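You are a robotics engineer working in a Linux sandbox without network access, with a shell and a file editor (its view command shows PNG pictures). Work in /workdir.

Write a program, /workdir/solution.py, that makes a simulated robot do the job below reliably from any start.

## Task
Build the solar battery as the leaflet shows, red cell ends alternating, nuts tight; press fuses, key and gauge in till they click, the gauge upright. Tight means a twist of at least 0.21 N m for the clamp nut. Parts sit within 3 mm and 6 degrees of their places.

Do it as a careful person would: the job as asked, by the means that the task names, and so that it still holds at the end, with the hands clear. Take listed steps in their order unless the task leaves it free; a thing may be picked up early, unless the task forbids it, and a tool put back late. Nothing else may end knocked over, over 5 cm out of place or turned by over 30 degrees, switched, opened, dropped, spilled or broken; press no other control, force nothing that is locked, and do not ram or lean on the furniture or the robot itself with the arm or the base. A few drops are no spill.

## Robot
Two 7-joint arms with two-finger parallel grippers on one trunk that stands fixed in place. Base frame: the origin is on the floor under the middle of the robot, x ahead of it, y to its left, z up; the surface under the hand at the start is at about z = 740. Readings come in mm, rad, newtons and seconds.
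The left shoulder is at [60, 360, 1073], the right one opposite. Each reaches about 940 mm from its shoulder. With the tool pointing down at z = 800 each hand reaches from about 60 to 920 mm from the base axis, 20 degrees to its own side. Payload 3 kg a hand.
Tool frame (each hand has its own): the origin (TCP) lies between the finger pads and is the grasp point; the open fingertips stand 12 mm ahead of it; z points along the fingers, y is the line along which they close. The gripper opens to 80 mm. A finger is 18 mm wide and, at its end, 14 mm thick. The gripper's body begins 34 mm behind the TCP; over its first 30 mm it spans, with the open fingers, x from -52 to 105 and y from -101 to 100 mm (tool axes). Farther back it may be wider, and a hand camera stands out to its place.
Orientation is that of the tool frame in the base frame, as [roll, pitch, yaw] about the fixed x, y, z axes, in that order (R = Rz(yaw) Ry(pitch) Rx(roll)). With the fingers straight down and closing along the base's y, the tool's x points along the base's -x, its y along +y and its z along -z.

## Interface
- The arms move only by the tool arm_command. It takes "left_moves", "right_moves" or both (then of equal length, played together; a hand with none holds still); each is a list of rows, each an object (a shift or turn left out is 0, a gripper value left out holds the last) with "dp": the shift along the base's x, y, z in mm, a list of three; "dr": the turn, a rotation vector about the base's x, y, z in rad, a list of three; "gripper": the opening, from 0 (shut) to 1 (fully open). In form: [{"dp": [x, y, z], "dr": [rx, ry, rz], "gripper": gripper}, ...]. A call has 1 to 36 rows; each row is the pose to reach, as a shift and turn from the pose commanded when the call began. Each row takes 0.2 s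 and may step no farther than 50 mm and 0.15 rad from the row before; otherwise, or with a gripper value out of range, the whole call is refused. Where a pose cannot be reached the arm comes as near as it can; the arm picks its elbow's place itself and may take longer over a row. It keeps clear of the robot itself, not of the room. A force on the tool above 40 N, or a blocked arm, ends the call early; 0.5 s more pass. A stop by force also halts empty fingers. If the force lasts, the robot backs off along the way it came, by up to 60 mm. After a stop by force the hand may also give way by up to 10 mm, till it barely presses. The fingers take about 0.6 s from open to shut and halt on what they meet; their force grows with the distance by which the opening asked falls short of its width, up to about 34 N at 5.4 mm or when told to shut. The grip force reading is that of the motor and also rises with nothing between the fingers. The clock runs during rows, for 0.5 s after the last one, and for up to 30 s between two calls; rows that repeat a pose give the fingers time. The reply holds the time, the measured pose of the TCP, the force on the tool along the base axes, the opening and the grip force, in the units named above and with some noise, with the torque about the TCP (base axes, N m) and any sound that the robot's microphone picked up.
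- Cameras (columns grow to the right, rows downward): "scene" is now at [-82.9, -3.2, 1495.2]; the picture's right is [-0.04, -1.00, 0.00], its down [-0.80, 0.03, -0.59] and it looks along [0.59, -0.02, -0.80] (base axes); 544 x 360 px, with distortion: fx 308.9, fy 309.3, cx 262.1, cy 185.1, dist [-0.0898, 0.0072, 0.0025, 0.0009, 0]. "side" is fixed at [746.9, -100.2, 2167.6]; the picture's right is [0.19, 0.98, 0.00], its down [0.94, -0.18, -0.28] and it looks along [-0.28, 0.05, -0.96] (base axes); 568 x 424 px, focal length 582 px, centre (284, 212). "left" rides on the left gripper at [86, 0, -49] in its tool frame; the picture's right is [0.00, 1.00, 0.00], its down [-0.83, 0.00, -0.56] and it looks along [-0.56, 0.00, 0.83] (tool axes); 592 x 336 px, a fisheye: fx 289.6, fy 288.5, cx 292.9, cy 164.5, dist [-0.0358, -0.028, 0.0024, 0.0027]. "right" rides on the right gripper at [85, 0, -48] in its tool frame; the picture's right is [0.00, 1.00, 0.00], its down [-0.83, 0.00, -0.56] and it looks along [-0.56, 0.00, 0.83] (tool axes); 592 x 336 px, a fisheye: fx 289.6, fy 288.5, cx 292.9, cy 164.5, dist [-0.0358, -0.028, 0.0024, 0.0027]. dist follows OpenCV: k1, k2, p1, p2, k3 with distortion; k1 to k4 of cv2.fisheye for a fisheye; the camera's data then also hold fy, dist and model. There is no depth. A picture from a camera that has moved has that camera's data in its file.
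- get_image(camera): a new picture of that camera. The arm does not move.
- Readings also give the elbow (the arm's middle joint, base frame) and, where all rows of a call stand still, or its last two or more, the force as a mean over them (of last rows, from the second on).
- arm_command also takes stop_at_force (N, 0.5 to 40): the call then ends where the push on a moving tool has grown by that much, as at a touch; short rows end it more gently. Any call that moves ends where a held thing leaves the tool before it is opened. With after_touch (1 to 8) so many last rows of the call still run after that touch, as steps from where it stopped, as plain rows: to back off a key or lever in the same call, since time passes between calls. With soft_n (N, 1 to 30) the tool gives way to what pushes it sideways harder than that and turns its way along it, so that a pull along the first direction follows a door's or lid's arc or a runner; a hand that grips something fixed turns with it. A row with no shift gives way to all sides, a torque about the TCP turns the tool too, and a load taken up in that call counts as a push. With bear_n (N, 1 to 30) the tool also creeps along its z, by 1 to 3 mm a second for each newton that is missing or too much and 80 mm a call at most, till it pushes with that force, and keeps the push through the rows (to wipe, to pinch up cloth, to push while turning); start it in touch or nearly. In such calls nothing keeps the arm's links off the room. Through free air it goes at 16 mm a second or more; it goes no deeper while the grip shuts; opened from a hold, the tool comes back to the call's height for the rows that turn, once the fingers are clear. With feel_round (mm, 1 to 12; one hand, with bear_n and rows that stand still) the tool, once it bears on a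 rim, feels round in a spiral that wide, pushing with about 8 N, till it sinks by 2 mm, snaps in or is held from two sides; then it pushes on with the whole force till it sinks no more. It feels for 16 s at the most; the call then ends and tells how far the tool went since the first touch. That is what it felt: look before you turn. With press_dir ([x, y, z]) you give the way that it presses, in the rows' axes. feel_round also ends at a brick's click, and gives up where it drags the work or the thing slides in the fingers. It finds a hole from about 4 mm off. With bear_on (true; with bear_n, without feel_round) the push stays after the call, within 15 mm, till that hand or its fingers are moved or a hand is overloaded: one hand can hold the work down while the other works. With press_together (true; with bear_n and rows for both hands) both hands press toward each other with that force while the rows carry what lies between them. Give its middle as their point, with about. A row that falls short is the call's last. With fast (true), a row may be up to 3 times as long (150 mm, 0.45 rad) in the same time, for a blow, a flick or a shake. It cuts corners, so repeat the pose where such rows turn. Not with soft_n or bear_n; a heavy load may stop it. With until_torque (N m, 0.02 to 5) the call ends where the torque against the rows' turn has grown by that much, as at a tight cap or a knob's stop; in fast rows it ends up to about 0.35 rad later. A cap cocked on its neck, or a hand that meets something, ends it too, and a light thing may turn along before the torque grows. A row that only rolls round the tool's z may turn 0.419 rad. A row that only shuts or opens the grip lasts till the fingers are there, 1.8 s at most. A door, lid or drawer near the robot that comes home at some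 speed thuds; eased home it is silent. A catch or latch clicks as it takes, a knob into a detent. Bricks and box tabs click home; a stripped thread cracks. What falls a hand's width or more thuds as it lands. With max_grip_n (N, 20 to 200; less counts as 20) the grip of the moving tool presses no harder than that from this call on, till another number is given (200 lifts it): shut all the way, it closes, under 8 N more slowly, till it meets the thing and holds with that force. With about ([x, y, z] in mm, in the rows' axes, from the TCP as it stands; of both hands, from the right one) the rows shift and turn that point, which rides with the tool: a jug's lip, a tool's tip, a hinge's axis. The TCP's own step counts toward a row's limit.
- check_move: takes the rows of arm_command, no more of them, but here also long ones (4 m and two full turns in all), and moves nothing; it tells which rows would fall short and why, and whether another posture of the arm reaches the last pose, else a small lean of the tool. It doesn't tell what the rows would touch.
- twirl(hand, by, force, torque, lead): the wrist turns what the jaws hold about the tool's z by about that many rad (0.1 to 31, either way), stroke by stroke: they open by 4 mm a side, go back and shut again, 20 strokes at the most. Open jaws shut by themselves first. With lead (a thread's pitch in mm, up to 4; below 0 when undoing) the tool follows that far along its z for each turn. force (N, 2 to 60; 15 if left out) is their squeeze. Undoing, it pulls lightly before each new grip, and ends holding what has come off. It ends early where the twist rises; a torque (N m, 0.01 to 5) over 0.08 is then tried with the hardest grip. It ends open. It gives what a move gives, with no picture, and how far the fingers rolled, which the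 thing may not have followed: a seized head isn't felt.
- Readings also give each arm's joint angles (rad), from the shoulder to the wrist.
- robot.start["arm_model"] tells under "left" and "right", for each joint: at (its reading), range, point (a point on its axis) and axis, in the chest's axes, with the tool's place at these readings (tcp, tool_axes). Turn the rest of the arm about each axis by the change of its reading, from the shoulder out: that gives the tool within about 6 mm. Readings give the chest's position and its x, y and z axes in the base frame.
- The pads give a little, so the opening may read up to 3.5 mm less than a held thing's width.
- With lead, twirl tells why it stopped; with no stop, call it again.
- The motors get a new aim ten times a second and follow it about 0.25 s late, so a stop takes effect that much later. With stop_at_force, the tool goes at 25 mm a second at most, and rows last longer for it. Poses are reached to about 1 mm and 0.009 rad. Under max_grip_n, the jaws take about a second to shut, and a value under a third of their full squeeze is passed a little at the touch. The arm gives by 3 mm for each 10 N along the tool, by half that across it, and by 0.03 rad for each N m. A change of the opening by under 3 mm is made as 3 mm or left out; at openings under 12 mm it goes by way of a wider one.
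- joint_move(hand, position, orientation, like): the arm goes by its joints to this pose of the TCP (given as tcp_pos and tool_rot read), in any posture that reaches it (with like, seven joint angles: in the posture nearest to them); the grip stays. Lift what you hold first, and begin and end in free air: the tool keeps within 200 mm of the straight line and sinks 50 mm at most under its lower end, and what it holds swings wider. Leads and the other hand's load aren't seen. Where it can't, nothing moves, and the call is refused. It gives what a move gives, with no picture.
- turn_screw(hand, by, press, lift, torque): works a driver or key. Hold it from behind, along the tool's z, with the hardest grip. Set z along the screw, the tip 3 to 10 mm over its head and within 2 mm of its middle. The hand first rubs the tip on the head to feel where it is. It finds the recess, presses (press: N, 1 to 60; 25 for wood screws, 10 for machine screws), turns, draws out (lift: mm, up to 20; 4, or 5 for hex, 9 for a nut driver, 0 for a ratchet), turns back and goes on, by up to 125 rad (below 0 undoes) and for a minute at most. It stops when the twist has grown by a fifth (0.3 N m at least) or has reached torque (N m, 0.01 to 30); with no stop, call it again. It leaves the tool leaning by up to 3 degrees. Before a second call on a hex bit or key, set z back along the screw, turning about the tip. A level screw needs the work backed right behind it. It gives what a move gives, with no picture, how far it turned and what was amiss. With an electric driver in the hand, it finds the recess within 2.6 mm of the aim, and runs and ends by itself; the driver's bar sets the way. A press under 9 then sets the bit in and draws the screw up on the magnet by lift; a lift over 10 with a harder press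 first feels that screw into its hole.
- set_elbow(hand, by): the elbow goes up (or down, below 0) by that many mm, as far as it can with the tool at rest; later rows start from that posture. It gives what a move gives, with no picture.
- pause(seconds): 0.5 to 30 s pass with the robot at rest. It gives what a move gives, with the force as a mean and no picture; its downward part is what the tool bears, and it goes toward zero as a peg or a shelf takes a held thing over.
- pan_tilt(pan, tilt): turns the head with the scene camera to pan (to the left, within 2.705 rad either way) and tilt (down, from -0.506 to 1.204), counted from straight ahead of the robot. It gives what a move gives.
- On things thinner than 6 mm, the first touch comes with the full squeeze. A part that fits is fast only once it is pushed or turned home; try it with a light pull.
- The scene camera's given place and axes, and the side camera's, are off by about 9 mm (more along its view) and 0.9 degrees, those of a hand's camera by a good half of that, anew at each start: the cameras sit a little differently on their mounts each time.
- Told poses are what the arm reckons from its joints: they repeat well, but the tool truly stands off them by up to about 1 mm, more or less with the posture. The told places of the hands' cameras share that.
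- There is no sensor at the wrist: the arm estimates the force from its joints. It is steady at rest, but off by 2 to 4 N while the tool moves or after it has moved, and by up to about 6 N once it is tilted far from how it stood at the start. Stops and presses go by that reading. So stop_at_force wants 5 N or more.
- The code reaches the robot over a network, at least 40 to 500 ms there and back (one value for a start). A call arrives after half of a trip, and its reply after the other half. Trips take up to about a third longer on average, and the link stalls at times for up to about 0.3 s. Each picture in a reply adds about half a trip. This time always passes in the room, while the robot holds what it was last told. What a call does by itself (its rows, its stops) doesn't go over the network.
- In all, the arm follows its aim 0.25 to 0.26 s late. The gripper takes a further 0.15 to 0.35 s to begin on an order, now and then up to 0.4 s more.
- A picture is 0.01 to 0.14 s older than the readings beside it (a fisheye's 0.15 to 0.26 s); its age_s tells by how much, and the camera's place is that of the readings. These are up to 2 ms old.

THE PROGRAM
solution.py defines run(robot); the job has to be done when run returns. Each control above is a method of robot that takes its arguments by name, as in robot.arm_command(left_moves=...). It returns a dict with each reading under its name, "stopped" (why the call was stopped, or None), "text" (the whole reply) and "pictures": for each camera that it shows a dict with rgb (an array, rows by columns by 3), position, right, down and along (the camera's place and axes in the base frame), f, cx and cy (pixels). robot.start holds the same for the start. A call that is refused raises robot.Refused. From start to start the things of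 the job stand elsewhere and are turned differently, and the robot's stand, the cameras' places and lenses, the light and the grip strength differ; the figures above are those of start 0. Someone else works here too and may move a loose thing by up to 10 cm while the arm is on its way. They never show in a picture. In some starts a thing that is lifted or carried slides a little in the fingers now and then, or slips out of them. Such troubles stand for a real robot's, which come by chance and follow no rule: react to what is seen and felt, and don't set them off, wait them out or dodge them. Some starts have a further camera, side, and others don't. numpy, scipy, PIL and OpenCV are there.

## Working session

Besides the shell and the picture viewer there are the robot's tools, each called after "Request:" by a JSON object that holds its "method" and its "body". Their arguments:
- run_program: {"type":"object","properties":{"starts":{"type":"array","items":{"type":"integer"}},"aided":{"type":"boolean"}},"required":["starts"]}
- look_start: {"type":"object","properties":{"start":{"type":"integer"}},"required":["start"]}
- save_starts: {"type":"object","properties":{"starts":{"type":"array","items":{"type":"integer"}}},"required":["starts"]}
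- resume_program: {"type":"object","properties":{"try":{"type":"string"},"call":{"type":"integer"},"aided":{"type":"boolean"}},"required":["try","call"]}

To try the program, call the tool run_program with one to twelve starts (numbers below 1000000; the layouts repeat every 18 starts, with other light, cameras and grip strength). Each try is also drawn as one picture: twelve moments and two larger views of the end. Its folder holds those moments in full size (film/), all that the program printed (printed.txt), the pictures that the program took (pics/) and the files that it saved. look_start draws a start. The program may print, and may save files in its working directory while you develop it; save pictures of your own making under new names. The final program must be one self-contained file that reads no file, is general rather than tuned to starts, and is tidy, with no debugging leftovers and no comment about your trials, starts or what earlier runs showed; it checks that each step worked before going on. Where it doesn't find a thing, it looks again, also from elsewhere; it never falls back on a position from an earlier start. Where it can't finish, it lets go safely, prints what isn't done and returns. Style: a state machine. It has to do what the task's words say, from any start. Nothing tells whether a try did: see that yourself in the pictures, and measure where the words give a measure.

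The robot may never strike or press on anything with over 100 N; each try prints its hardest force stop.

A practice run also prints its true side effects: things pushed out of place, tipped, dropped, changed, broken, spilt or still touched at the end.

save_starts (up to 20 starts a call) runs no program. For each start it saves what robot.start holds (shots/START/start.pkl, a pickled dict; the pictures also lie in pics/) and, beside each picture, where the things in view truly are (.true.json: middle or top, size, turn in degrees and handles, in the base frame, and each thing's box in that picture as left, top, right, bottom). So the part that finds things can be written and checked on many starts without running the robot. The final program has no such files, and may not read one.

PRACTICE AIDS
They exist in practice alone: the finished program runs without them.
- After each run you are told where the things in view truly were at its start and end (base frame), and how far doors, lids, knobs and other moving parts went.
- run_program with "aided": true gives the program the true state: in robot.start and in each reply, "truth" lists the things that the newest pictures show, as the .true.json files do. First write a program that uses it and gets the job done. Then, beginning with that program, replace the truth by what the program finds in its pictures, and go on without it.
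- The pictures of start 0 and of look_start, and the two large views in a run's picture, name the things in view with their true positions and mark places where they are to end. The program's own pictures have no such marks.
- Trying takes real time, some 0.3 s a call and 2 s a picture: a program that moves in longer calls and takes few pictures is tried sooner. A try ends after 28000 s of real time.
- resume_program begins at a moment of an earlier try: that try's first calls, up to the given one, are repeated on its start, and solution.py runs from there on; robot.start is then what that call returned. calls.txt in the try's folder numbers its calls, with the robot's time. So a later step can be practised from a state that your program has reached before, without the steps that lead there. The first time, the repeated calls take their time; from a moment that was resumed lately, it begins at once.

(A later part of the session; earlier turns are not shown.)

```bash
cd /workdir && cat src/a_geometry.py src/b_models.py
```

```text
"""Builds the solar battery of the leaflet with two arms and their hand cameras.

Every thing is known by a model of boxes and cylinders. Colour finds a thing, its edges give its pose, and the same
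models keep the hands clear. A state machine takes the parts in the leaflet's order and checks each one.
Lengths are in mm, angles in rad; a pose is a 4 x 4 matrix in the robot's base frame.
"""
import itertools
import math
from collections import Counter
from dataclasses import dataclass, field, replace
from functools import cache, cached_property

import cv2
import numpy as np
from scipy import ndimage
from scipy.optimize import least_squares
from scipy.spatial import ConvexHull, cKDTree
from scipy.spatial.transform import Rotation

TABLE_Z = 740.0
PI = math.pi
X, Y, Z = np.eye(3)
DOWN = np.diag([-1.0, 1.0, -1.0])


# ---------------------------------------------------------------- geometry

def rot(vector):
    return cv2.Rodrigues(np.asarray(vector, float))[0]


def rotvec(matrix):
    return Rotation.from_matrix(matrix[:3, :3]).as_rotvec()


def pose(place=(0, 0, 0), axes=None):
    T = np.eye(4)
    T[:3, 3] = place
    if axes is not None:
        T[:3, :3] = axes
    return T


def inv(T):
    return pose(-T[:3, :3].T @ T[:3, 3], T[:3, :3].T)


def apply(T, points):
    return np.asarray(points, float) @ T[:3, :3].T + T[:3, 3]


def shifted(T, by):
    return pose(T[:3, 3] + by, T[:3, :3])


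def turned(T, by, about):
    R = rot(by)
    return pose(about + R @ (T[:3, 3] - about), R @ T[:3, :3])


def length(v):
    return np.sqrt(np.einsum("...i,...i", v, v))


def unit(v):
    v = np.asarray(v, float)
    return v / np.maximum(length(v), 1e-9)[..., None]


def angle(a, b):
    return math.acos(float(np.clip(unit(a) @ unit(b), -1, 1)))


def wrap(a):
    return (a + PI) % (2 * PI) - PI


def swing(a, b):
    """The smallest turn that takes direction a to direction b."""
    return unit(np.cross(a, b)) * angle(a, b)


def heading(T):
    return math.atan2(T[1, 0], T[0, 0])


def spread(low, high, step):
    """The middles of the pieces, each about a step long, between low and high."""
    n = max(1, round((high - low) / step))
    return low + (np.arange(n) + 0.5) * (high - low) / n


def fenced(low, high, step):
    """Points at most a step apart from low to high, both included."""
    return np.linspace(low, high, max(1, math.ceil((high - low) / step)) + 1)


def lattice(*axes):
    return np.stack(np.meshgrid(*axes, indexing="ij"), -1).reshape(-1, len(axes))


# ---------------------------------------------------------------- shapes

class Box:
    def __init__(self, x, y, z, colour=None):
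        self.low, self.high = np.array([x, y, z], float).T
        self.middle, self.half = (self.low + self.high) / 2, (self.high - self.low) / 2
        self.colour = colour

    def distance(self, points):
        d = np.abs(points - self.middle) - self.half
        return length(np.maximum(d, 0)) + np.minimum(d.max(-1), 0)

    def span(self, start, way):
        """Where the lines start + t * way enter and leave."""
        way = np.where(np.abs(way) < 1e-9, 1e-9, way)
        a, b = (self.low - start) / way, (self.high - start) / way
        return np.minimum(a, b).max(-1), np.maximum(a, b).min(-1)

    def faces(self, step, spacing=spread):
        """Points on the surface, their normals and the area that each stands for."""
        for k, side in itertools.product(range(3), (-1, 1)):
            if self.half[k] == 0 and side < 0:
                continue
            axes = [spacing(lo, hi, step) for lo, hi in zip(self.low, self.high)]
            axes[k] = [self.middle[k] + side * self.half[k]]
            points = lattice(*axes)
            area = 4 * np.prod(np.delete(self.half, k))
            if area > 0:
                yield points, np.tile(np.eye(3)[k] * side, (len(points), 1)), area / len(points)

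    def edges(self, step):
        """Points on the edges, their tangents and the normals of the two faces that meet there."""
        flat = self.half[2] == 0
        for k, si, sj in itertools.product(range(3), (-1, 1), (-1, 1)):
            i, j = [n for n in range(3) if n != k]
            if self.half[k] < 1.5 or (flat and sj < 0):
                continue
            along = spread(self.low[k] + 0.7, self.high[k] - 0.7, step)
            points = np.tile(self.middle, (len(along), 1))
            points[:, k] = along
            points[:, i] += si * self.half[i]
            points[:, j] += sj * self.half[j]
            e = np.eye(3)
            yield [points] + [np.tile(v, (len(along), 1)) for v in (e[k], Z if flat else e[i] * si, e[j] * sj)]


class Cylinder:
    """Its axis is along z."""

    def __init__(self, diameter, z, colour=None, at=(0, 0)):
        self.radius, self.colour = diameter / 2, colour
        self.low = np.array([at[0] - self.radius, at[1] - self.radius, z[0]], float)
        self.high = np.array([at[0] + self.radius, at[1] + self.radius, z[1]], float)
        self.middle, self.half = (self.low + self.high) / 2, (self.high - self.low) / 2

    def distance(self, points):
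        q = points - self.middle
        d = np.stack([length(q[..., :2]) - self.radius, np.abs(q[..., 2]) - self.half[2]], -1)
        return length(np.maximum(d, 0)) + np.minimum(d.max(-1), 0)

    def span(self, start, way):
        q = start - self.middle
        a = np.maximum(np.sum(way[..., :2] ** 2, -1), 1e-9)
        b = np.sum(q[..., :2] * way[..., :2], -1)
        square = b * b - a * (np.sum(q[..., :2] ** 2, -1) - self.radius ** 2)
        root = np.sqrt(np.maximum(square, 0))
        rise = np.where(np.abs(way[..., 2]) < 1e-9, 1e-9, way[..., 2])
        lo, hi = (-self.half[2] - q[..., 2]) / rise, (self.half[2] - q[..., 2]) / rise
        enter = np.maximum((-b - root) / a, np.minimum(lo, hi))
        leave = np.minimum((-b + root) / a, np.maximum(lo, hi))
        return enter, np.where(square > 0, leave, -np.inf)

    def ring(self, radius, step):
        a = np.arange(n := max(8, round(2 * PI * radius / step))) * 2 * PI / n
        return np.stack([np.cos(a), np.sin(a), 0 * a], -1)

    def faces(self, step, spacing=spread):
        if self.half[2] > 0:
            out, rise = self.ring(self.radius, step), spacing(-self.half[2], self.half[2], step)
            points = (self.middle + out * self.radius + rise[:, None, None] * Z).reshape(-1, 3)
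            yield points, np.tile(out, (len(rise), 1)), 4 * PI * self.radius * self.half[2] / len(points)
        disc = lattice(*[spread(-self.radius, self.radius, min(step, self.radius))] * 2, [0])
        disc = disc[length(disc) < self.radius]
        for side in (1, -1) if self.half[2] > 0 else (1,):
            normals = np.tile(Z * side, (len(disc), 1))
            yield self.middle + disc + normals * self.half[2], normals, PI * self.radius ** 2 / len(disc)

    def edges(self, step):
        out = self.ring(self.radius, step)
        for side in (1, -1) if self.half[2] > 0 else (1,):
            cap = np.tile(Z * side, (len(out), 1))
            points = self.middle + out * self.radius + cap * self.half[2]
            yield [points, np.cross(Z, out), out if self.half[2] > 0 else cap, cap]

    def outline(self, eye, step):
        """The two lines along which the mantle is seen edge-on from the eye."""
        toward = (eye - self.middle) * [1, 1, 0]
        rise = spread(0.7 - self.half[2], self.half[2] - 0.7, step)
        if self.half[2] < 1.5 or length(toward) < 1.2 * self.radius:
            return
        for side in (-1, 1):
            out = rot(Z * side * math.acos(self.radius / length(toward))) @ unit(toward)
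            yield self.middle + out * self.radius + rise[:, None] * Z, np.tile(Z, (len(rise), 1)), out


def box(sx, sy, z, colour=None, at=(0, 0)):
    return Box((at[0] - sx / 2, at[0] + sx / 2), (at[1] - sy / 2, at[1] + sy / 2), z, colour)


def patch(sx, sy, z, colour, at=(0, 0)):
    return box(sx, sy, (z, z), colour, at)


def spot(diameter, z, colour, at=(0, 0)):
    return Cylinder(diameter, (z, z), colour, at)


@dataclass(eq=False)
class Grip:
    """A way to hold a part: the tool's pose in the part's frame, and the width between the pads.

    hanging is the part's turn when the fingers come straight down on it. A rough grip may turn the part as it shuts.
    """
    T: np.ndarray
    width: float
    cost: float
    hanging: np.ndarray
    rough: bool = False

    @property
    def approach(self):
        return -self.hanging[2]


def grips(tips, closing, approach, width, leans=(), cost=0.0, turns=2):
    """The fingers come along approach till their tips reach a point, at each of the turns about that line and
    leaning either way about the line along which they close."""
    found = []
    for k, lean in itertools.product(range(turns), (0, *leans, *-np.array(leans))):
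        y = rot(approach * 2 * PI * k / turns) @ closing
        z = rot(y * lean) @ approach
        pad = np.array(tips) - approach * (9 * math.cos(lean) + 8.5 * abs(math.sin(lean)))
        found.append(Grip(pose(pad - 3 * z, np.array([np.cross(y, z), y, z]).T), width, cost + 6 * abs(lean),
                          DOWN @ [np.cross(y, approach), y, approach]))
    return found


class Shape:
    """A rigid thing, upright as in the leaflet, with its origin under its middle.

    marks are flat patches and holes on faces that look up. rests are the turns in which it can lie, the usual one
    first. folds is the number of turns about z that leave it alike, 0 for a round thing.
    """

    def __init__(self, name, solids, marks=(), step=2.5, folds=1, rests=((0, 0, 0),), grips=()):
        self.name, self.solids, self.marks, self.step = name, solids, marks, step
        self.folds, self.rests, self.grips = folds, [rot(r) for r in rests], grips
        self.low, self.high = np.min([s.low for s in solids], 0), np.max([s.high for s in solids], 0)
        self.middle, self.radius = (self.low + self.high) / 2, length(self.high - self.low) / 2
        self.colour = max(solids, key=lambda s: np.prod(s.half)).colour
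        self.wires = [np.vstack([p for p, _, _ in s.faces(12, fenced)]) for s in solids]
        self.hull = np.vstack([p for s in solids for p, _, _ in s.faces(max(4, step), fenced)])
        self.hull = self.hull[self.distance(self.hull) > -0.1]

        edges = [np.vstack(c) for c in zip(*(e for s in (*solids, *marks) for e in s.edges(step)))]
        bare = self.distance(edges[0] + 0.3 * (edges[2] + edges[3])) > 0.1
        self.edge, self.tangent, self.face_a, self.face_b = (c[bare] for c in edges)

        skin = []
        for solid in (*solids, *marks):
            for points, normals, area in solid.faces(1.2 * step):
                keep = self.distance(points + 0.3 * normals) > 0.1
                for mark in marks[marks.index(solid) + 1:] if solid in marks else marks:
                    keep &= mark.distance(points) > 0.05
                if solid.colour and keep.any():
                    n = keep.sum()
                    skin.append((points[keep], normals[keep], np.full(n, area), np.full(n, COLOURS.index(solid.colour))))
        self.skin, self.normal, self.area, self.paint = (np.concatenate(c) for c in zip(*skin))

    def distance(self, points):
        return np.min([s.distance(points) for s in self.solids], 0)

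    def hides(self, points, eye):
        """Which points (in the shape's frame) it hides from the eye."""
        way, hidden = eye - points, np.zeros(len(points), bool)
        for solid in self.solids:
            enter, leave = solid.span(points, way)
            hidden |= (leave > np.maximum(enter, 0)) & (enter < 1)
        return hidden

    def contours(self, eye):
        """The points on edges and outlines that the eye sees, and their tangents, in the shape's frame."""
        look = unit(eye - self.edge)
        a, b = np.sum(look * self.face_a, 1), np.sum(look * self.face_b, 1)
        facing = np.maximum(a, b) > 0.12
        points, tangents = [self.edge[facing]], [self.tangent[facing]]
        lifted = [(self.edge + 0.3 * (self.face_a + self.face_b))[facing]]
        for solid in self.solids:
            if isinstance(solid, Cylinder):
                for line, along, out in solid.outline(eye, self.step):
                    points.append(line)
                    tangents.append(along)
                    lifted.append(line + 0.3 * out)
        seen = ~self.hides(np.vstack(lifted), eye)
        return np.vstack(points)[seen], np.vstack(tangents)[seen]


# ---------------------------------------------------------------- the things of the job

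COLOURS = ["table", "red", "orange", "yellow", "lime", "blue", "wood", "black", "grey", "white", "brass", "metal"]

DECK, FLOOR, SHOULDER, ROD_TOP = 32.0, 8.0, 135.0, 162.0
SOCKET_X = -80.0
FUSE_Y = {"red": 98.0, "blue": 52.0, "yellow": 6.0}
KEY_Y, GAUGE_Y = -46.0, -100.0
POCKET_Y, SLOT_Y, ROD_Y = (66.0, 22.0, -22.0, -66.0), (44.0, 0.0, -44.0), (110.0, -110.0)
POST_X, WASHER_TOP, PITCH = 15.0, 107.0, 1.25
RACK_FLOOR, RACK_Y = 5.0, (45.0, 0.0, -45.0)

CASE = Shape("case", [
    Box((-113, -37), (-125, 125), (5, DECK), "grey"), Box((-37, 37), (-125, 125), (5, 40), "grey"),
    Box((-116, 40), (-128, 128), (0, 5)),
    *[Cylinder(14, (40, SHOULDER), at=(0, y)) for y in ROD_Y],
    *[Cylinder(8, (SHOULDER, ROD_TOP), at=(0, y)) for y in ROD_Y]], [
    *[patch(53.6, 28.6, 40, "black", (0, y)) for y in POCKET_Y],
    *[patch(59.4, 9.4, 40, "black", (0, y)) for y in SLOT_Y],
    *[patch(4, 23, DECK, "black", (SOCKET_X, y)) for y in FUSE_Y.values()],
    *[patch(13, 40, DECK, colour, (SOCKET_X - 23, y)) for colour, y in FUSE_Y.items()],
    spot(12.8, DECK, "black", (SOCKET_X, KEY_Y)), spot(30.8, DECK, "black", (SOCKET_X, GAUGE_Y))], step=5)
BLOCK = Shape("wooden block", [box(50, 200, (0, 22), "wood")], step=5, folds=2)
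RACK = Shape("rack", [box(80, 140, (0, 20), "wood")], step=5, folds=2)
FULL_RACK = Shape(
    "full rack", [*RACK.solids, *[box(58, 8, (20, RACK_FLOOR + 75), "lime", (0, y)) for y in RACK_Y]], step=5, folds=2)
LEAFLET = Shape("leaflet", [box(300, 420, (0, 4), "metal")], step=10, rests=[(0, -PI / 3, 0)])

LEANS = (0.15, 0.3, 0.45)
FUSES = {colour: Shape(
    colour + " fuse", [box(9, 29, (12, 34), colour), *[box(2, 8, (0, 12), "metal", (0, y)) for y in (-7, 7)]],
    step=2, folds=2, rests=[(0, PI / 2, 0), (PI / 2, 0, 0), (PI, 0, 0)],
    grips=[*grips((0, 0, 18), X, -Z, 9, LEANS), *grips((0, 0, 23), Y, -Z, 29, LEANS, 6),
           *[grip for s in (-1, 1) for z, cost in ((12, 1.5), (15, 0.7), (18, 0), (24, 0.5))
             for grip in grips((3 * s, 0, z), Y, s * X, 29, LEANS, cost)]]) for colour in FUSE_Y}
KEY = Shape(
    "key", [box(9.4, 33.2, (20.5, 37.7), "red"), Cylinder(22, (16, 19), "red"), Cylinder(12, (0, 16), "red")],
    step=2, folds=2, rests=[(0, 1.89, 0), (PI / 2, 0, 0), (PI, 0, 0)],
    grips=[*grips((0, 0, 22.5), X, -Z, 9, LEANS),
           *[grip for s in (-1, 1) for z, depth, cost in ((21, 7.5, 1), (24, 6.5, 0.5), (27, 5.5, 0), (24, 4, 2))
             for grip in grips((depth * s, 0, z), Y, s * X, 34, (0.15, 0.32, 0.5), cost)]])
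GAUGE = Shape(
    "gauge", [Cylinder(38, (14, 26), "black"), Cylinder(30, (0, 14), "black")], [spot(33, 26, "white")],
    folds=0, rests=[(0, 0, 0), (PI, 0, 0), (0, PI / 2, 0)], grips=grips((0, 0, 16.5), Y, -Z, 38, LEANS[:2], turns=16))
INSULATOR = Shape(
    "insulating plate", [box(58, 8, (0, 75), "lime")], step=4, folds=2, rests=[(0, 0, 0), (PI / 2, 0, 0)],
    grips=[*grips((0, 0, 56), X, -Z, 58, LEANS),
           *[grip for x in (0, -18, 18) for grip in grips((x, 0, 56), Y, -Z, 8, LEANS, 1 + abs(x) / 9)]])
CELL = Shape(
    "cell", [box(52, 27, (0, 105), "blue"),
             *[Cylinder(14, (105, WASHER_TOP), "metal", (x, 0)) for x in (-POST_X, POST_X)],
             *[Cylinder(6, (WASHER_TOP, 117), "metal", (x, 0)) for x in (-POST_X, POST_X)]],
    [patch(26, 27, 105, "red", (-13, 0)), patch(26, 27, 105, "black", (13, 0))], step=3.5,
    rests=[(0, 0, 0), (PI / 2, 0, 0), (-PI / 2, 0, 0), (0, PI / 2, 0), (0, -PI / 2, 0)],
    grips=[*grips((0, 0, 84), X, -Z, 52, LEANS),
           *[grip for x in (0, -12, 12) for grip in grips((x, 0, 86), Y, -Z, 27, LEANS, 1 + abs(x) / 3)]])
LINK = Shape(
    "link", [box(14.8, 18, (3, 19), "orange"), box(15, 61.5, (0, 3), "orange")],
    [spot(8.2, 3, None, (0, y)) for y in (-22, 22)], step=2, folds=2, rests=[(0, 0, 0), (0, PI / 2, 0), (0, PI, 0)],
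    grips=[*grips((0, 0, 5), X, -Z, 15, LEANS), *grips((0, 0, 5), Y, -Z, 18, LEANS, 3)])
TERMINALS = {colour: Shape(
    colour + " terminal", [Cylinder(18, (0, 19), colour), Cylinder(12, (19, 37), colour), Cylinder(8, (37, 43), "brass")],
    step=2, folds=0, rests=[(0, 0, 0), (0, PI / 2, 0)],
    grips=grips((0, 0, 23), Y, -Z, 12, LEANS[:2], turns=12)) for colour in ("red", "black")}
PRESSURE_PLATE = Shape(
    "pressure plate", [box(54, 248, (0, 12), "white")],
    [*[spot(9.6, 12, None, (0, y)) for y in ROD_Y], *[spot(15, 12, None, (-POST_X, y)) for y in (66, -66)],
     patch(16, 16, 12, "red", (8, 66)), patch(16, 16, 12, "black", (8, -66))], step=4,
    grips=[grip for y in (0, -12, 12) for grip in grips((0, y, 1.5), X, -Z, 54, LEANS[:2], abs(y) / 3)])
NUT = Shape(
    "nut", [Cylinder(30, (4, 17), "black"), Cylinder(18, (0, 4))], [spot(8.8, 17, "black")],
    step=2, folds=0, rests=[(0, 0, 0), (PI, 0, 0), (0, PI / 2, 0)], grips=grips((0, 0, 5), Y, -Z, 30, turns=12))


@dataclass(eq=False)
class Thing:
    shape: Shape
    T: np.ndarray
    fitted: bool = False
    quality: float = 0.0

    @property
    def middle(self):
        return apply(self.T, self.shape.middle)

    def hides(self, points, eye):
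        way = eye - points
        t = np.clip(np.sum((self.middle - points) * way, 1) / np.sum(way * way, 1), 0, 1)
        near = length(points + t[:, None] * way - self.middle) < self.shape.radius
        if near.any():
            back = inv(self.T)
            near[near] = self.shape.hides(apply(back, points[near]), apply(back, eye))
        return near
```

```bash
cd /workdir && cat src/c_hand.py src/d_vision.py
```

```text
# ---------------------------------------------------------------- the hand's own shape, in its tool frame

CAMERA_PLACE, CAMERA_PITCH = np.array([85.5, 0.0, -48.5]), 0.597
CAMERA_AXIS = np.array([-math.sin(CAMERA_PITCH), 0.0, math.cos(CAMERA_PITCH)])
FINGERTIP, FULL_OPENING = 12.0, 80.0
FINGER_MARGIN, BODY_MARGIN = 1.0, 5.0


class Hull:
    """A convex piece of the hand, given by cross sections (z, x from, x to, y from, y to) from the front back.

    side tells which finger it moves with, 0 for none.
    """

    def __init__(self, *sections, side=0):
        self.side, self.margin = side, FINGER_MARGIN if side else BODY_MARGIN
        corners = np.array([(x, y, z) for z, x0, x1, y0, y1 in sections for x in (x0, x1) for y in (y0, y1)], float)
        self.planes = np.unique(ConvexHull(corners).equations.round(5), axis=0)
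        self.middle = (corners.min(0) + corners.max(0)) / 2
        self.radius = length(corners - self.middle).max()
        step = 3.5 if side else 9
        rings = [ring for a, b in zip(sections, sections[1:])
                 for ring in np.linspace(a, b, math.ceil(np.abs(np.subtract(a, b)).max() / step) + 1)]
        points = np.unique(np.vstack([lattice(fenced(*sorted(r[1:3]), step), fenced(*sorted(r[3:]), step), r[:1])
                                      for r in rings]), axis=0)
        self.skin = points[self.distance(points) > -2]

    def distance(self, points):
        return (points @ self.planes[:, :3].T + self.planes[:, 3]).max(-1)

    def hides(self, points, eye, margin):
        height = self.planes[:, :3] @ eye + self.planes[:, 3] - margin
        slope = (points - eye) @ self.planes[:, :3].T
        t = -height / np.where(np.abs(slope) < 1e-9, 1e-9, slope)
        enter, leave = np.where(slope < 0, t, 0).max(1), np.where(slope >= 0, t, 1).min(1)
        return enter < np.minimum(leave, 1)

    def placed(self, T, opening):
        return T @ pose(Y * self.side * opening / 2)


FINGERS = [Hull(*[(z, -x, x, side * y0, side * y1) for z, x, y0, y1 in piece], side=side) for side in (-1, 1) for piece in (
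    [(FINGERTIP, 8.5, 0, 13), (-6, 9.5, 0, 13.5)],
    [(-6, 9.5, 6, 13.5), (-23, 10.5, 11, 24.5), (-34, 10.5, 11, 24.5)])]
PALM = Hull((-33, -11, 11, -91, 91), (-48, -15, 15, -102, 102), (-72, -21, 21, -104, 104), (-140, -24, 24, -92, 92))
HAND = [*FINGERS, PALM,
        Hull((-41, -53, -28, -18, 18), (-86, -53, -28, -18, 18)),
        Hull((-44, 86, 95, -14, 14), (-59, 69, 106, -14, 14), (-76, 72, 90, -14, 14)),
        Hull((-60, 68, 80, -6, 6), (-82, 20, 74, -6, 6), (-94, 20, 34, -6, 6)),
        Hull((-76, -32, 32, -32, 32), (-100, -44, 44, -44, 44), (-200, -46, 46, -46, 46))]
HAND_SKIN = np.vstack([hull.skin for hull in HAND])
HAND_SIDES, HAND_MARGINS = np.vstack([np.tile([hull.side, hull.margin], (len(hull.skin), 1)) for hull in HAND]).T


def hand_points(T, opening):
    return apply(T, HAND_SKIN + np.outer(HAND_SIDES, Y) * opening / 2)

# ---------------------------------------------------------------- pictures

def ramp(value, zero, one):
    return np.clip((value - zero) / (one - zero), 0, 1)


def band(value, a, b, c, d):
    return ramp(value, a, b) * ramp(value, d, c)


class Lens:
    """What is learnt about one camera: how it truly sits on its mount, and how it shows the table's green."""

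    def __init__(self):
        self.mount = np.zeros(6)
        self.greens = []

    def balance(self, rgb):
        hue, saturation, value = cv2.split(cv2.cvtColor(rgb, cv2.COLOR_RGB2HSV))
        table = (hue > 38) & (hue < 80) & (saturation > 35) & (value > 30) & (value < 215)
        if table.mean() > 0.08 or not self.greens:
            self.greens.append(np.median(rgb[table], 0) if table.any() else np.array([92.0, 110.0, 84.0]))
        cast = np.median([g / g[1] for g in self.greens], 0)
        return np.array([0.835, 1.0, 0.765]) / cast * 110 / np.median([g[1] for g in self.greens])


class View:
    """A picture and the camera that took it. hands are the (pose, opening) of the hands that may hide things."""

    def __init__(self, picture, lens, hands=()):
        self.lens = lens
        self.image = (picture["rgb"] * lens.balance(picture["rgb"])).astype(np.float32)
        u, _, vt = np.linalg.svd(np.array([picture["right"], picture["down"], picture["along"]], float).T)
        self.told = pose(picture["position"], u @ vt)
        self.focal = np.array([picture["f"], picture.get("fy", picture["f"])], float)
        self.centre = np.array([picture["cx"], picture["cy"]], float)
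        self.dist = np.array(picture.get("dist", np.zeros(5)), float)
        self.fisheye = picture.get("model") == "fisheye"
        self.hulls = []
        for T, opening in hands:
            own = length(apply(T, CAMERA_PLACE) - self.eye) < 30
            if own or length(T[:3, 3] - self.eye) < 400 or not self.fisheye:
                self.hulls += [(hull.placed(T, opening), hull) for hull in ([*FINGERS, PALM] if own else HAND)]

    @property
    def T(self):
        return self.told @ pose(self.lens.mount[:3], rot(self.lens.mount[3:]))

    @property
    def eye(self):
        return apply(self.told, self.lens.mount[:3])

    def project(self, points):
        """Pixels of the points; those outside the lens's field fall far outside the picture."""
        q = apply(inv(self.T), points)
        k, radius = self.dist, length(q[..., :2])
        off_axis = np.arctan2(radius, q[..., 2])
        if self.fisheye:
            t2 = off_axis ** 2
            bent = off_axis * (1 + t2 * (k[0] + t2 * (k[1] + t2 * (k[2] + t2 * k[3]))))
            m = q[..., :2] * (bent / np.maximum(radius, 1e-9))[..., None]
        else:
            x, y = (q[..., i] / np.maximum(q[..., 2], 1) for i in (0, 1))
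            r2 = x * x + y * y
            g = 1 + r2 * (k[0] + r2 * (k[1] + r2 * k[4]))
            m = np.stack([x * g + 2 * k[2] * x * y + k[3] * (r2 + 2 * x * x),
                          y * g + k[2] * (r2 + 2 * y * y) + 2 * k[3] * x * y], -1)
        return np.where((off_axis < 0.98)[..., None], m * self.focal + self.centre, -1000.0)

    def slopes(self, points):
        """The points' pixels, and how these change per mm along each base axis."""
        pixels = self.project(points + np.vstack([np.zeros(3), 0.01 * np.eye(3)])[:, None])
        return pixels[0], np.moveaxis(pixels[1:] - pixels[0], 0, -1) / 0.01

    def inside(self, pixels, border=3):
        rows, columns = self.image.shape[:2]
        return np.all((pixels > border) & (pixels < [columns - 1 - border, rows - 1 - border]), -1)

    def sees(self, points, things=(), margin=1.5):
        """Which points are in the picture and hidden neither by a hand nor by one of the things."""
        seen, eye = self.inside(self.project(points)), self.eye
        if not seen.any():
            return seen
        middle = points[seen].mean(0)
        extent, way = length(points[seen] - middle).max() + margin, middle - eye

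        def in_the_way(centre, radius):
            t = min(max((centre - eye) @ way / (way @ way), 0), 1)
            return math.dist(centre, eye + t * way) < radius + extent * min(1, 1.3 * t + 0.2)

        for T, hull in self.hulls:
            if in_the_way(apply(T, hull.middle), hull.radius):
                seen[seen] = ~hull.hides(apply(inv(T), points[seen]), apply(inv(T), eye), margin)
        for thing in things:
            if in_the_way(thing.middle, thing.shape.radius):
                seen[seen] = ~thing.hides(points[seen], eye)
        return seen

    def covered(self, things):
        """The pixels that the things or the hands take up."""
        mask = np.zeros(self.image.shape[:2], np.uint8)
        clouds = [apply(thing.T, wire) for thing in things for wire in thing.shape.wires]
        clouds += [apply(T, hull.skin) for T, hull in self.hulls if hull is not PALM]
        for cloud in clouds:
            pixels = self.project(cloud)
            pixels = np.rint(pixels[pixels[:, 0] > -1000]).astype(np.int32)
            if len(pixels) > 2:
                cv2.fillConvexPoly(mask, cv2.convexHull(pixels), 1)
        return cv2.dilate(mask, np.ones((5, 5), np.uint8)) > 0

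    @cached_property
    def colours(self):
        """For each pixel, how well it fits each of COLOURS, from 0 to 255."""
        rgb = cv2.GaussianBlur(self.image, (0, 0), 0.7)
        hue = (cv2.cvtColor(rgb, cv2.COLOR_RGB2HSV)[..., 0] + 60) % 360 - 60
        value = rgb.max(-1)
        depth = (value - rgb.min(-1)) / (value + 10)
        green = (rgb[..., 1] - (rgb[..., 0] + rgb[..., 2]) / 2) / (value + 50)
        plain = ramp(depth * (value + 10) / (value + 25), 0.27, 0.19) * ramp(green, 0.085, 0.055)
        fits = {"table": band(hue, 68, 82, 165, 185) * ramp(green, 0.045, 0.08),
                "red": band(hue, -35, -22, 9, 15) * ramp(depth, 0.22, 0.36),
                "orange": band(hue, 9, 15, 36, 44) * ramp(depth, 0.4, 0.54),
                "yellow": band(hue, 32, 39, 54, 60) * ramp(depth, 0.38, 0.52),
                "lime": band(hue, 47, 54, 72, 82) * ramp(depth, 0.3, 0.42),
                "blue": band(hue, 180, 195, 240, 255) * ramp(depth, 0.26, 0.4),
                "wood": band(hue, 8, 15, 38, 48) * band(depth, 0.18, 0.28, 0.58, 0.7),
                "black": plain * ramp(value, 95, 70),
                "grey": plain * band(value, 25, 45, 150, 185),
                "white": plain * ramp(value, 95, 135),
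                "brass": band(hue, 12, 22, 65, 80) * ramp(depth, 0.15, 0.3),
                "metal": plain * ramp(value, 45, 75)}
        return (255 * np.stack([fits[colour] for colour in COLOURS])).astype(np.uint8)

    @cached_property
    def ridges(self):
        """For each pixel, the edges near it: a complex number whose angle is twice that of their normal."""
        rgb = cv2.GaussianBlur(self.image, (0, 0), 0.7)
        rise = cv2.Sobel(rgb, -1, 1, 0, scale=0.125) + 1j * cv2.Sobel(rgb, -1, 0, 1, scale=0.125)
        doubled = np.sum(rise ** 2, -1) / (25 + 0.25 * rgb.mean(-1)) ** 2
        doubled *= ramp(np.sqrt(np.abs(doubled)), 0.05, 0.3) / (np.abs(doubled) + 1e-9)
        return ndimage.gaussian_filter(doubled, 1.0).astype(np.complex64)

    def index(self, pixels):
        rows, columns = self.image.shape[:2]
        return tuple(np.clip(pixels[..., k] + 0.5, 0, size - 1).astype(int) for k, size in ((1, rows), (0, columns)))

    def likeness(self, pixels, paints):
        """How well the pixels fit the colours of these numbers, from 0 to 1."""
        return self.colours[(paints, *self.index(pixels))] / 255.0

    def sample(self, pixels):
        flat = pixels.reshape(len(pixels), -1, 2).astype(np.float32)
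        colours = cv2.remap(self.image, flat, None, cv2.INTER_CUBIC, borderMode=cv2.BORDER_REPLICATE)
        return colours.reshape(*pixels.shape[:-1], 3)


# ---------------------------------------------------------------- poses from edges

@dataclass
class Edges:
    """A model's edge points in one view: how far off the picture's edges lie, in pixels across each edge."""
    points: np.ndarray
    slope: np.ndarray
    offset: np.ndarray
    trust: np.ndarray


def edge_points(view, shape, T, others):
    """The shape's edge points that the view should show, with their pixels, slopes and directions in the picture."""
    local, tangents = shape.contours(apply(inv(T), view.eye))
    points = apply(T, local)
    seen = view.sees(points + 0.5 * unit(view.eye - points), others)
    points, tangents = points[seen], tangents[seen] @ T[:3, :3].T
    pixels, slopes = view.slopes(points)
    along, scale = np.einsum("nij,nj->ni", slopes, tangents), np.abs(slopes).max((1, 2), initial=0)
    keep = (length(along) > 0.25 * scale) & (scale < 20)
    return points[keep], pixels[keep], slopes[keep], unit(along[keep])


def ridge_match(shape, T, views, others, shifts, most=300):
    """For each shift of the pose, how well the shape's edges lie near like edges of the pictures."""
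    total, count = np.zeros(len(shifts)), 1
    for view in views:
        points, pixels, slopes, along = edge_points(view, shape, T, others)
        k = thinned(np.arange(len(points)), most)
        near = view.ridges[view.index(pixels[k] + moved(slopes[k], shifts))]
        total, count = total - (near @ (along[k] @ [1, -1j]) ** 2).real, count + len(k)
    return total / count


def moved(slopes, shifts):
    """How far each of the shifts takes each point in the picture."""
    return (shifts @ slopes.reshape(-1, 3).T).reshape(len(shifts), -1, 2)


def thinned(items, most):
    if len(items) <= most:
        return items
    return items[np.unique((np.arange(most) * 0.61803 % 1 * len(items)).astype(int))]


def snapped(shape, T, views, others, shifts, turns):
    """The best by its edges among the pose's shifts and turns about the vertical."""
    poses = [turned(T, Z * turn, apply(T, shape.middle)) for turn in turns]
    scores = np.array([ridge_match(shape, P, views, others, shifts) for P in poses])
    turn, shift = np.unravel_index(scores.argmax(), scores.shape)
    return shifted(poses[turn], shifts[shift])


def find_edges(view, shape, T, others, reach):
    """Looks up to reach pixels to both sides of each edge point that the view should show."""
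    points, pixels, slopes, along = edge_points(view, shape, T, others)
    if len(points) < 3:
        return Edges(np.zeros((0, 3)), np.zeros((0, 3)), np.zeros(0), np.zeros(0))
    across = along[:, ::-1] * [1, -1]
    steps = np.arange(-round(2 * reach) - 3, round(2 * reach) + 4) / 2
    grid = (pixels[:, None, None] + steps[:, None, None] * across[:, None, None]
            + np.array([-1.0, 0.0, 1.0])[:, None] * along[:, None, None])
    profile = ndimage.gaussian_filter1d(view.sample(grid).mean(2), 0.8, axis=1, mode="nearest")
    change = length(profile[:, 2:] - profile[:, :-2])
    before, here, after, steps = change[:, :-2], change[:, 1:-1], change[:, 2:], steps[2:-2]
    contrast = here / (25 + 0.25 * profile[:, 2:-2].mean(-1))
    merit = np.sqrt(contrast) * np.exp(-0.5 * (steps / (0.8 * reach)) ** 2) * ((here >= before) & (here > after))
    pick = np.arange(len(points)), merit.argmax(1)
    bend = np.minimum(before[pick] - 2 * here[pick] + after[pick], -1e-6)
    offset = steps[pick[1]] + 0.5 * np.clip(0.5 * (before[pick] - after[pick]) / bend, -0.5, 0.5)
    trust = ramp(contrast[pick], 0.06, 0.35) * (merit[pick] > 0)
    return Edges(points, np.einsum("ni,nij->nj", across, slopes), offset, trust)


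def weights(edges, reach):
    """Edges that lie far off count less, and so do those down at the table, where shadows pass for edges."""
    clear = 0.05 + ramp(edges.points[:, 2] - TABLE_Z, 1.5, 4)
    return edges.trust * clear / (1 + (edges.offset / (0.3 * reach)) ** 2) ** 2


@dataclass
class Leeway:
    """How far a pose may be from what was expected: shifts along and turns about some axes."""
    shift: tuple
    turn: tuple
    axes: np.ndarray = field(default_factory=lambda: np.eye(3))

    def stiffness(self):
        frame = np.kron(np.eye(2), self.axes)
        return frame @ np.diag(1 / np.square([*self.shift, *self.turn])) @ frame.T


STANDING = Leeway((30, 30, 0.15), (0.001, 0.001, 0.5))
LOOSE = Leeway((10, 10, 4), (0.2, 0.2, 0.3))
MOUNT_SPREAD = np.array([8, 8, 15, 0.02, 0.02, 0.02])
UNCALIBRATED = Leeway((30, 30, 10), (0.01, 0.01, 0.5))


def pose_rows(edges, middle):
    return np.hstack([edges.slope, np.cross(edges.points - middle, edges.slope)])


def pose_error(shape, T, expected):
    return np.r_[apply(T, shape.middle) - apply(expected, shape.middle), rotvec(T @ inv(expected))]


def nudged(shape, T, step):
    return shifted(turned(T, step[3:], apply(T, shape.middle)), step[:3])


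def fit(shape, expected, views, leeway, others=(), reaches=(5, 4, 3, 2, 2, 1.5, 1.5)):
    """The pose near the expected one at which the shape's edges lie best on those in the views."""
    T, stiffness = expected, leeway.stiffness()
    for reach in reaches:
        normal, pull = stiffness.copy(), -stiffness @ pose_error(shape, T, expected)
        for view in views:
            edges = find_edges(view, shape, T, others, reach)
            rows = pose_rows(edges, apply(T, shape.middle))
            weighted = rows.T * weights(edges, reach)
            normal += weighted @ rows
            pull += weighted @ edges.offset
        T = nudged(shape, T, np.linalg.solve(normal, pull))
    return T


def edge_match(shape, T, views, others=()):
    """The share of the shape's edge points in sight that lie on an edge of the picture, and their number."""
    found = [find_edges(view, shape, T, others, 2) for view in views]
    hits = np.concatenate([e.trust * np.exp(-0.5 * (e.offset / 0.7) ** 2) for e in found])
    return hits.sum() / max(len(hits), 1), len(hits)


def calibrate(lens, views, things, reaches):
    """Fits a camera's mount together with the standing things that its views show."""
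    starts, n = [thing.T for thing in things], len(things)
    mount_stiffness = np.diag(1 / MOUNT_SPREAD ** 2)
    for reach in reaches:
        normal, pull = np.zeros((6 * n + 6, 6 * n + 6)), np.zeros(6 * n + 6)
        normal[:6, :6], pull[:6] = mount_stiffness, -mount_stiffness @ lens.mount
        for k, (thing, start) in enumerate(zip(things, starts)):
            own = np.arange(6 * k + 6, 6 * k + 12)
            stiffness = Leeway((30, 30, 0.5), (0.001, 0.001, 0.5)).stiffness()
            normal[np.ix_(own, own)] += stiffness
            pull[own] -= stiffness @ pose_error(thing.shape, thing.T, start)
            for view in views:
                edges = find_edges(view, thing.shape, thing.T, [t for t in things if t is not thing], reach)
                of_mount = -pose_rows(edges, view.eye) @ np.kron(np.eye(2), view.told[:3, :3])
                rows, used = np.hstack([of_mount, pose_rows(edges, thing.middle)]), np.r_[0:6, own]
                weighted = rows.T * weights(edges, reach)
                normal[np.ix_(used, used)] += weighted @ rows
                pull[used] += weighted @ edges.offset
        step = np.linalg.solve(normal, pull)
        lens.mount = lens.mount + step[:6]
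        for k, thing in enumerate(things):
            thing.T = nudged(thing.shape, thing.T, step[6 * k + 6:6 * k + 12])


# ---------------------------------------------------------------- poses from colour

def colour_match(shape, T, views, others=(), shifts=np.zeros((1, 3)), most=260):
    """For each shift of the pose: the pixels that have the shape's colours, and the pixels that it covers."""
    good, covered = np.zeros(len(shifts)), 0.0
    for view in views:
        eye = apply(inv(T), view.eye)
        facing = np.sum(unit(eye - shape.skin) * shape.normal, 1)
        k = thinned(np.flatnonzero(facing > 0.1), most)
        stride = np.sum(facing > 0.1) / max(len(k), 1)
        k = k[~shape.hides(shape.skin[k] + 0.3 * shape.normal[k], eye)]
        points = apply(T, shape.skin[k] + 0.3 * shape.normal[k])
        seen = view.sees(points, others)
        if seen.any():
            k, points = k[seen], points[seen]
            pixels, slopes = view.slopes(points)
            area = stride * shape.area[k] * facing[k] * (view.focal[0] / length(points - view.eye)) ** 2
            good += view.likeness(pixels + moved(slopes, shifts), shape.paint[k]) @ area
            covered += area.sum()
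    return good, covered


def resting(shape, axes, at, level):
    """The pose in which the shape, turned so, lies on a level with its middle over a point."""
    T = pose(axes=axes)
    return shifted(T, [*(at[:2] - apply(T, shape.middle)[:2]), level - apply(T, shape.hull)[:, 2].min()])


def placements(shape, rest, at, level, views, others, radius, turns):
    """The shape in one of its rests at each turn about the vertical, shifted to where its colours fit best."""
    stride = max(radius / 5, 1.5)
    shifts = lattice(*[np.arange(-radius, radius + 0.1, stride)] * 2, [0])
    found = []
    for turn in turns:
        T = resting(shape, rot(Z * turn) @ rest, at, level)
        good, covered = colour_match(shape, T, views, others, shifts)
        found.append((2 * good.max() - covered, shifted(T, shifts[good.argmax()])))
    return found


def find_case(view):
    """The case's rough pose, from its grey deck and dark pockets amid the table; None if the view doesn't show it."""
    grid = lattice(np.arange(200, 950, 5.0), np.arange(-500, 550, 5.0), [TABLE_Z + 36])
    pixels = view.project(grid)
    maps = {c: (view.likeness(pixels, COLOURS.index(c)) * view.inside(pixels)).reshape(150, -1)
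            for c in ("table", "grey", "black")}
    maps["pocket"], maps["around"] = maps["black"] * (1 - maps["grey"] / 2), 1 - np.maximum(maps["grey"], maps["black"])
    around = lattice(*[np.arange(-200, 201, 5.0)] * 2, [0])
    guesses = []
    for turn in np.arange(-0.8, 0.81, 0.08):
        x, y, _ = (around @ rot(Z * turn)).T
        body = (np.abs(x + 38) < 75) & (np.abs(y) < 125)
        pockets = (np.abs(x) < 27) & (np.abs(y) < 80)
        zones = {"grey": body & ~pockets, "pocket": pockets, "around": ~body & (np.abs(x + 45) < 110) & (np.abs(y) < 150)}
        score = np.prod([cv2.filter2D(maps[c], -1, zone.reshape(81, 81) / zone.sum()) for c, zone in zones.items()], 0)
        guesses.append((score.max(), pose([*grid[score.argmax(), :2], TABLE_Z], rot(Z * turn))))
    T = max(guesses, key=lambda guess: guess[0])[1]
    shifts = lattice(*[np.arange(-24, 25, 3.0)] * 2, np.arange(-18, 19, 6.0))
    T = snapped(CASE, T, [view], (), shifts, np.arange(-0.2, 0.21, 0.025))
    T = fit(CASE, T, [view], UNCALIBRATED, reaches=(3, 3, 2, 2, 2))
    match, count = edge_match(CASE, T, [view])
    return T if match > 0.45 and count > 300 else None


def calibrate_on_case(lens, views):
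    """Finds how a hand camera sits on its mount, from views of the case from several sides. Returns the case."""
    lens.mount = np.zeros(6)
    corners = lattice((-113, 37), (-125, 125), (DECK,))
    sightings = [(view, T) for view in views if (T := find_case(view)) is not None]
    if len(sightings) < 3:
        return None
    pixels = [view.project(apply(T, corners)) for view, T in sightings]

    def standing(p):
        return pose([p[6], p[7], TABLE_Z], rot(Z * p[8]))

    def misfit(p):
        lens.mount = p[:6]
        off = [view.project(apply(standing(p), corners)) - seen for (view, _), seen in zip(sightings, pixels)]
        return np.r_[np.clip(off, -200, 200).ravel(), p[:6] / MOUNT_SPREAD]

    first = sightings[0][1]
    best = least_squares(misfit, np.r_[np.zeros(6), first[:2, 3], heading(first)], loss="soft_l1", x_scale="jac").x
    lens.mount, case = best[:6], Thing(CASE, standing(best))
    calibrate(lens, views, [case], (3, 3, 2, 2, 1.5, 1.5, 1.5))
    return case if edge_match(CASE, case.T, views)[0] > 0.6 else None
```

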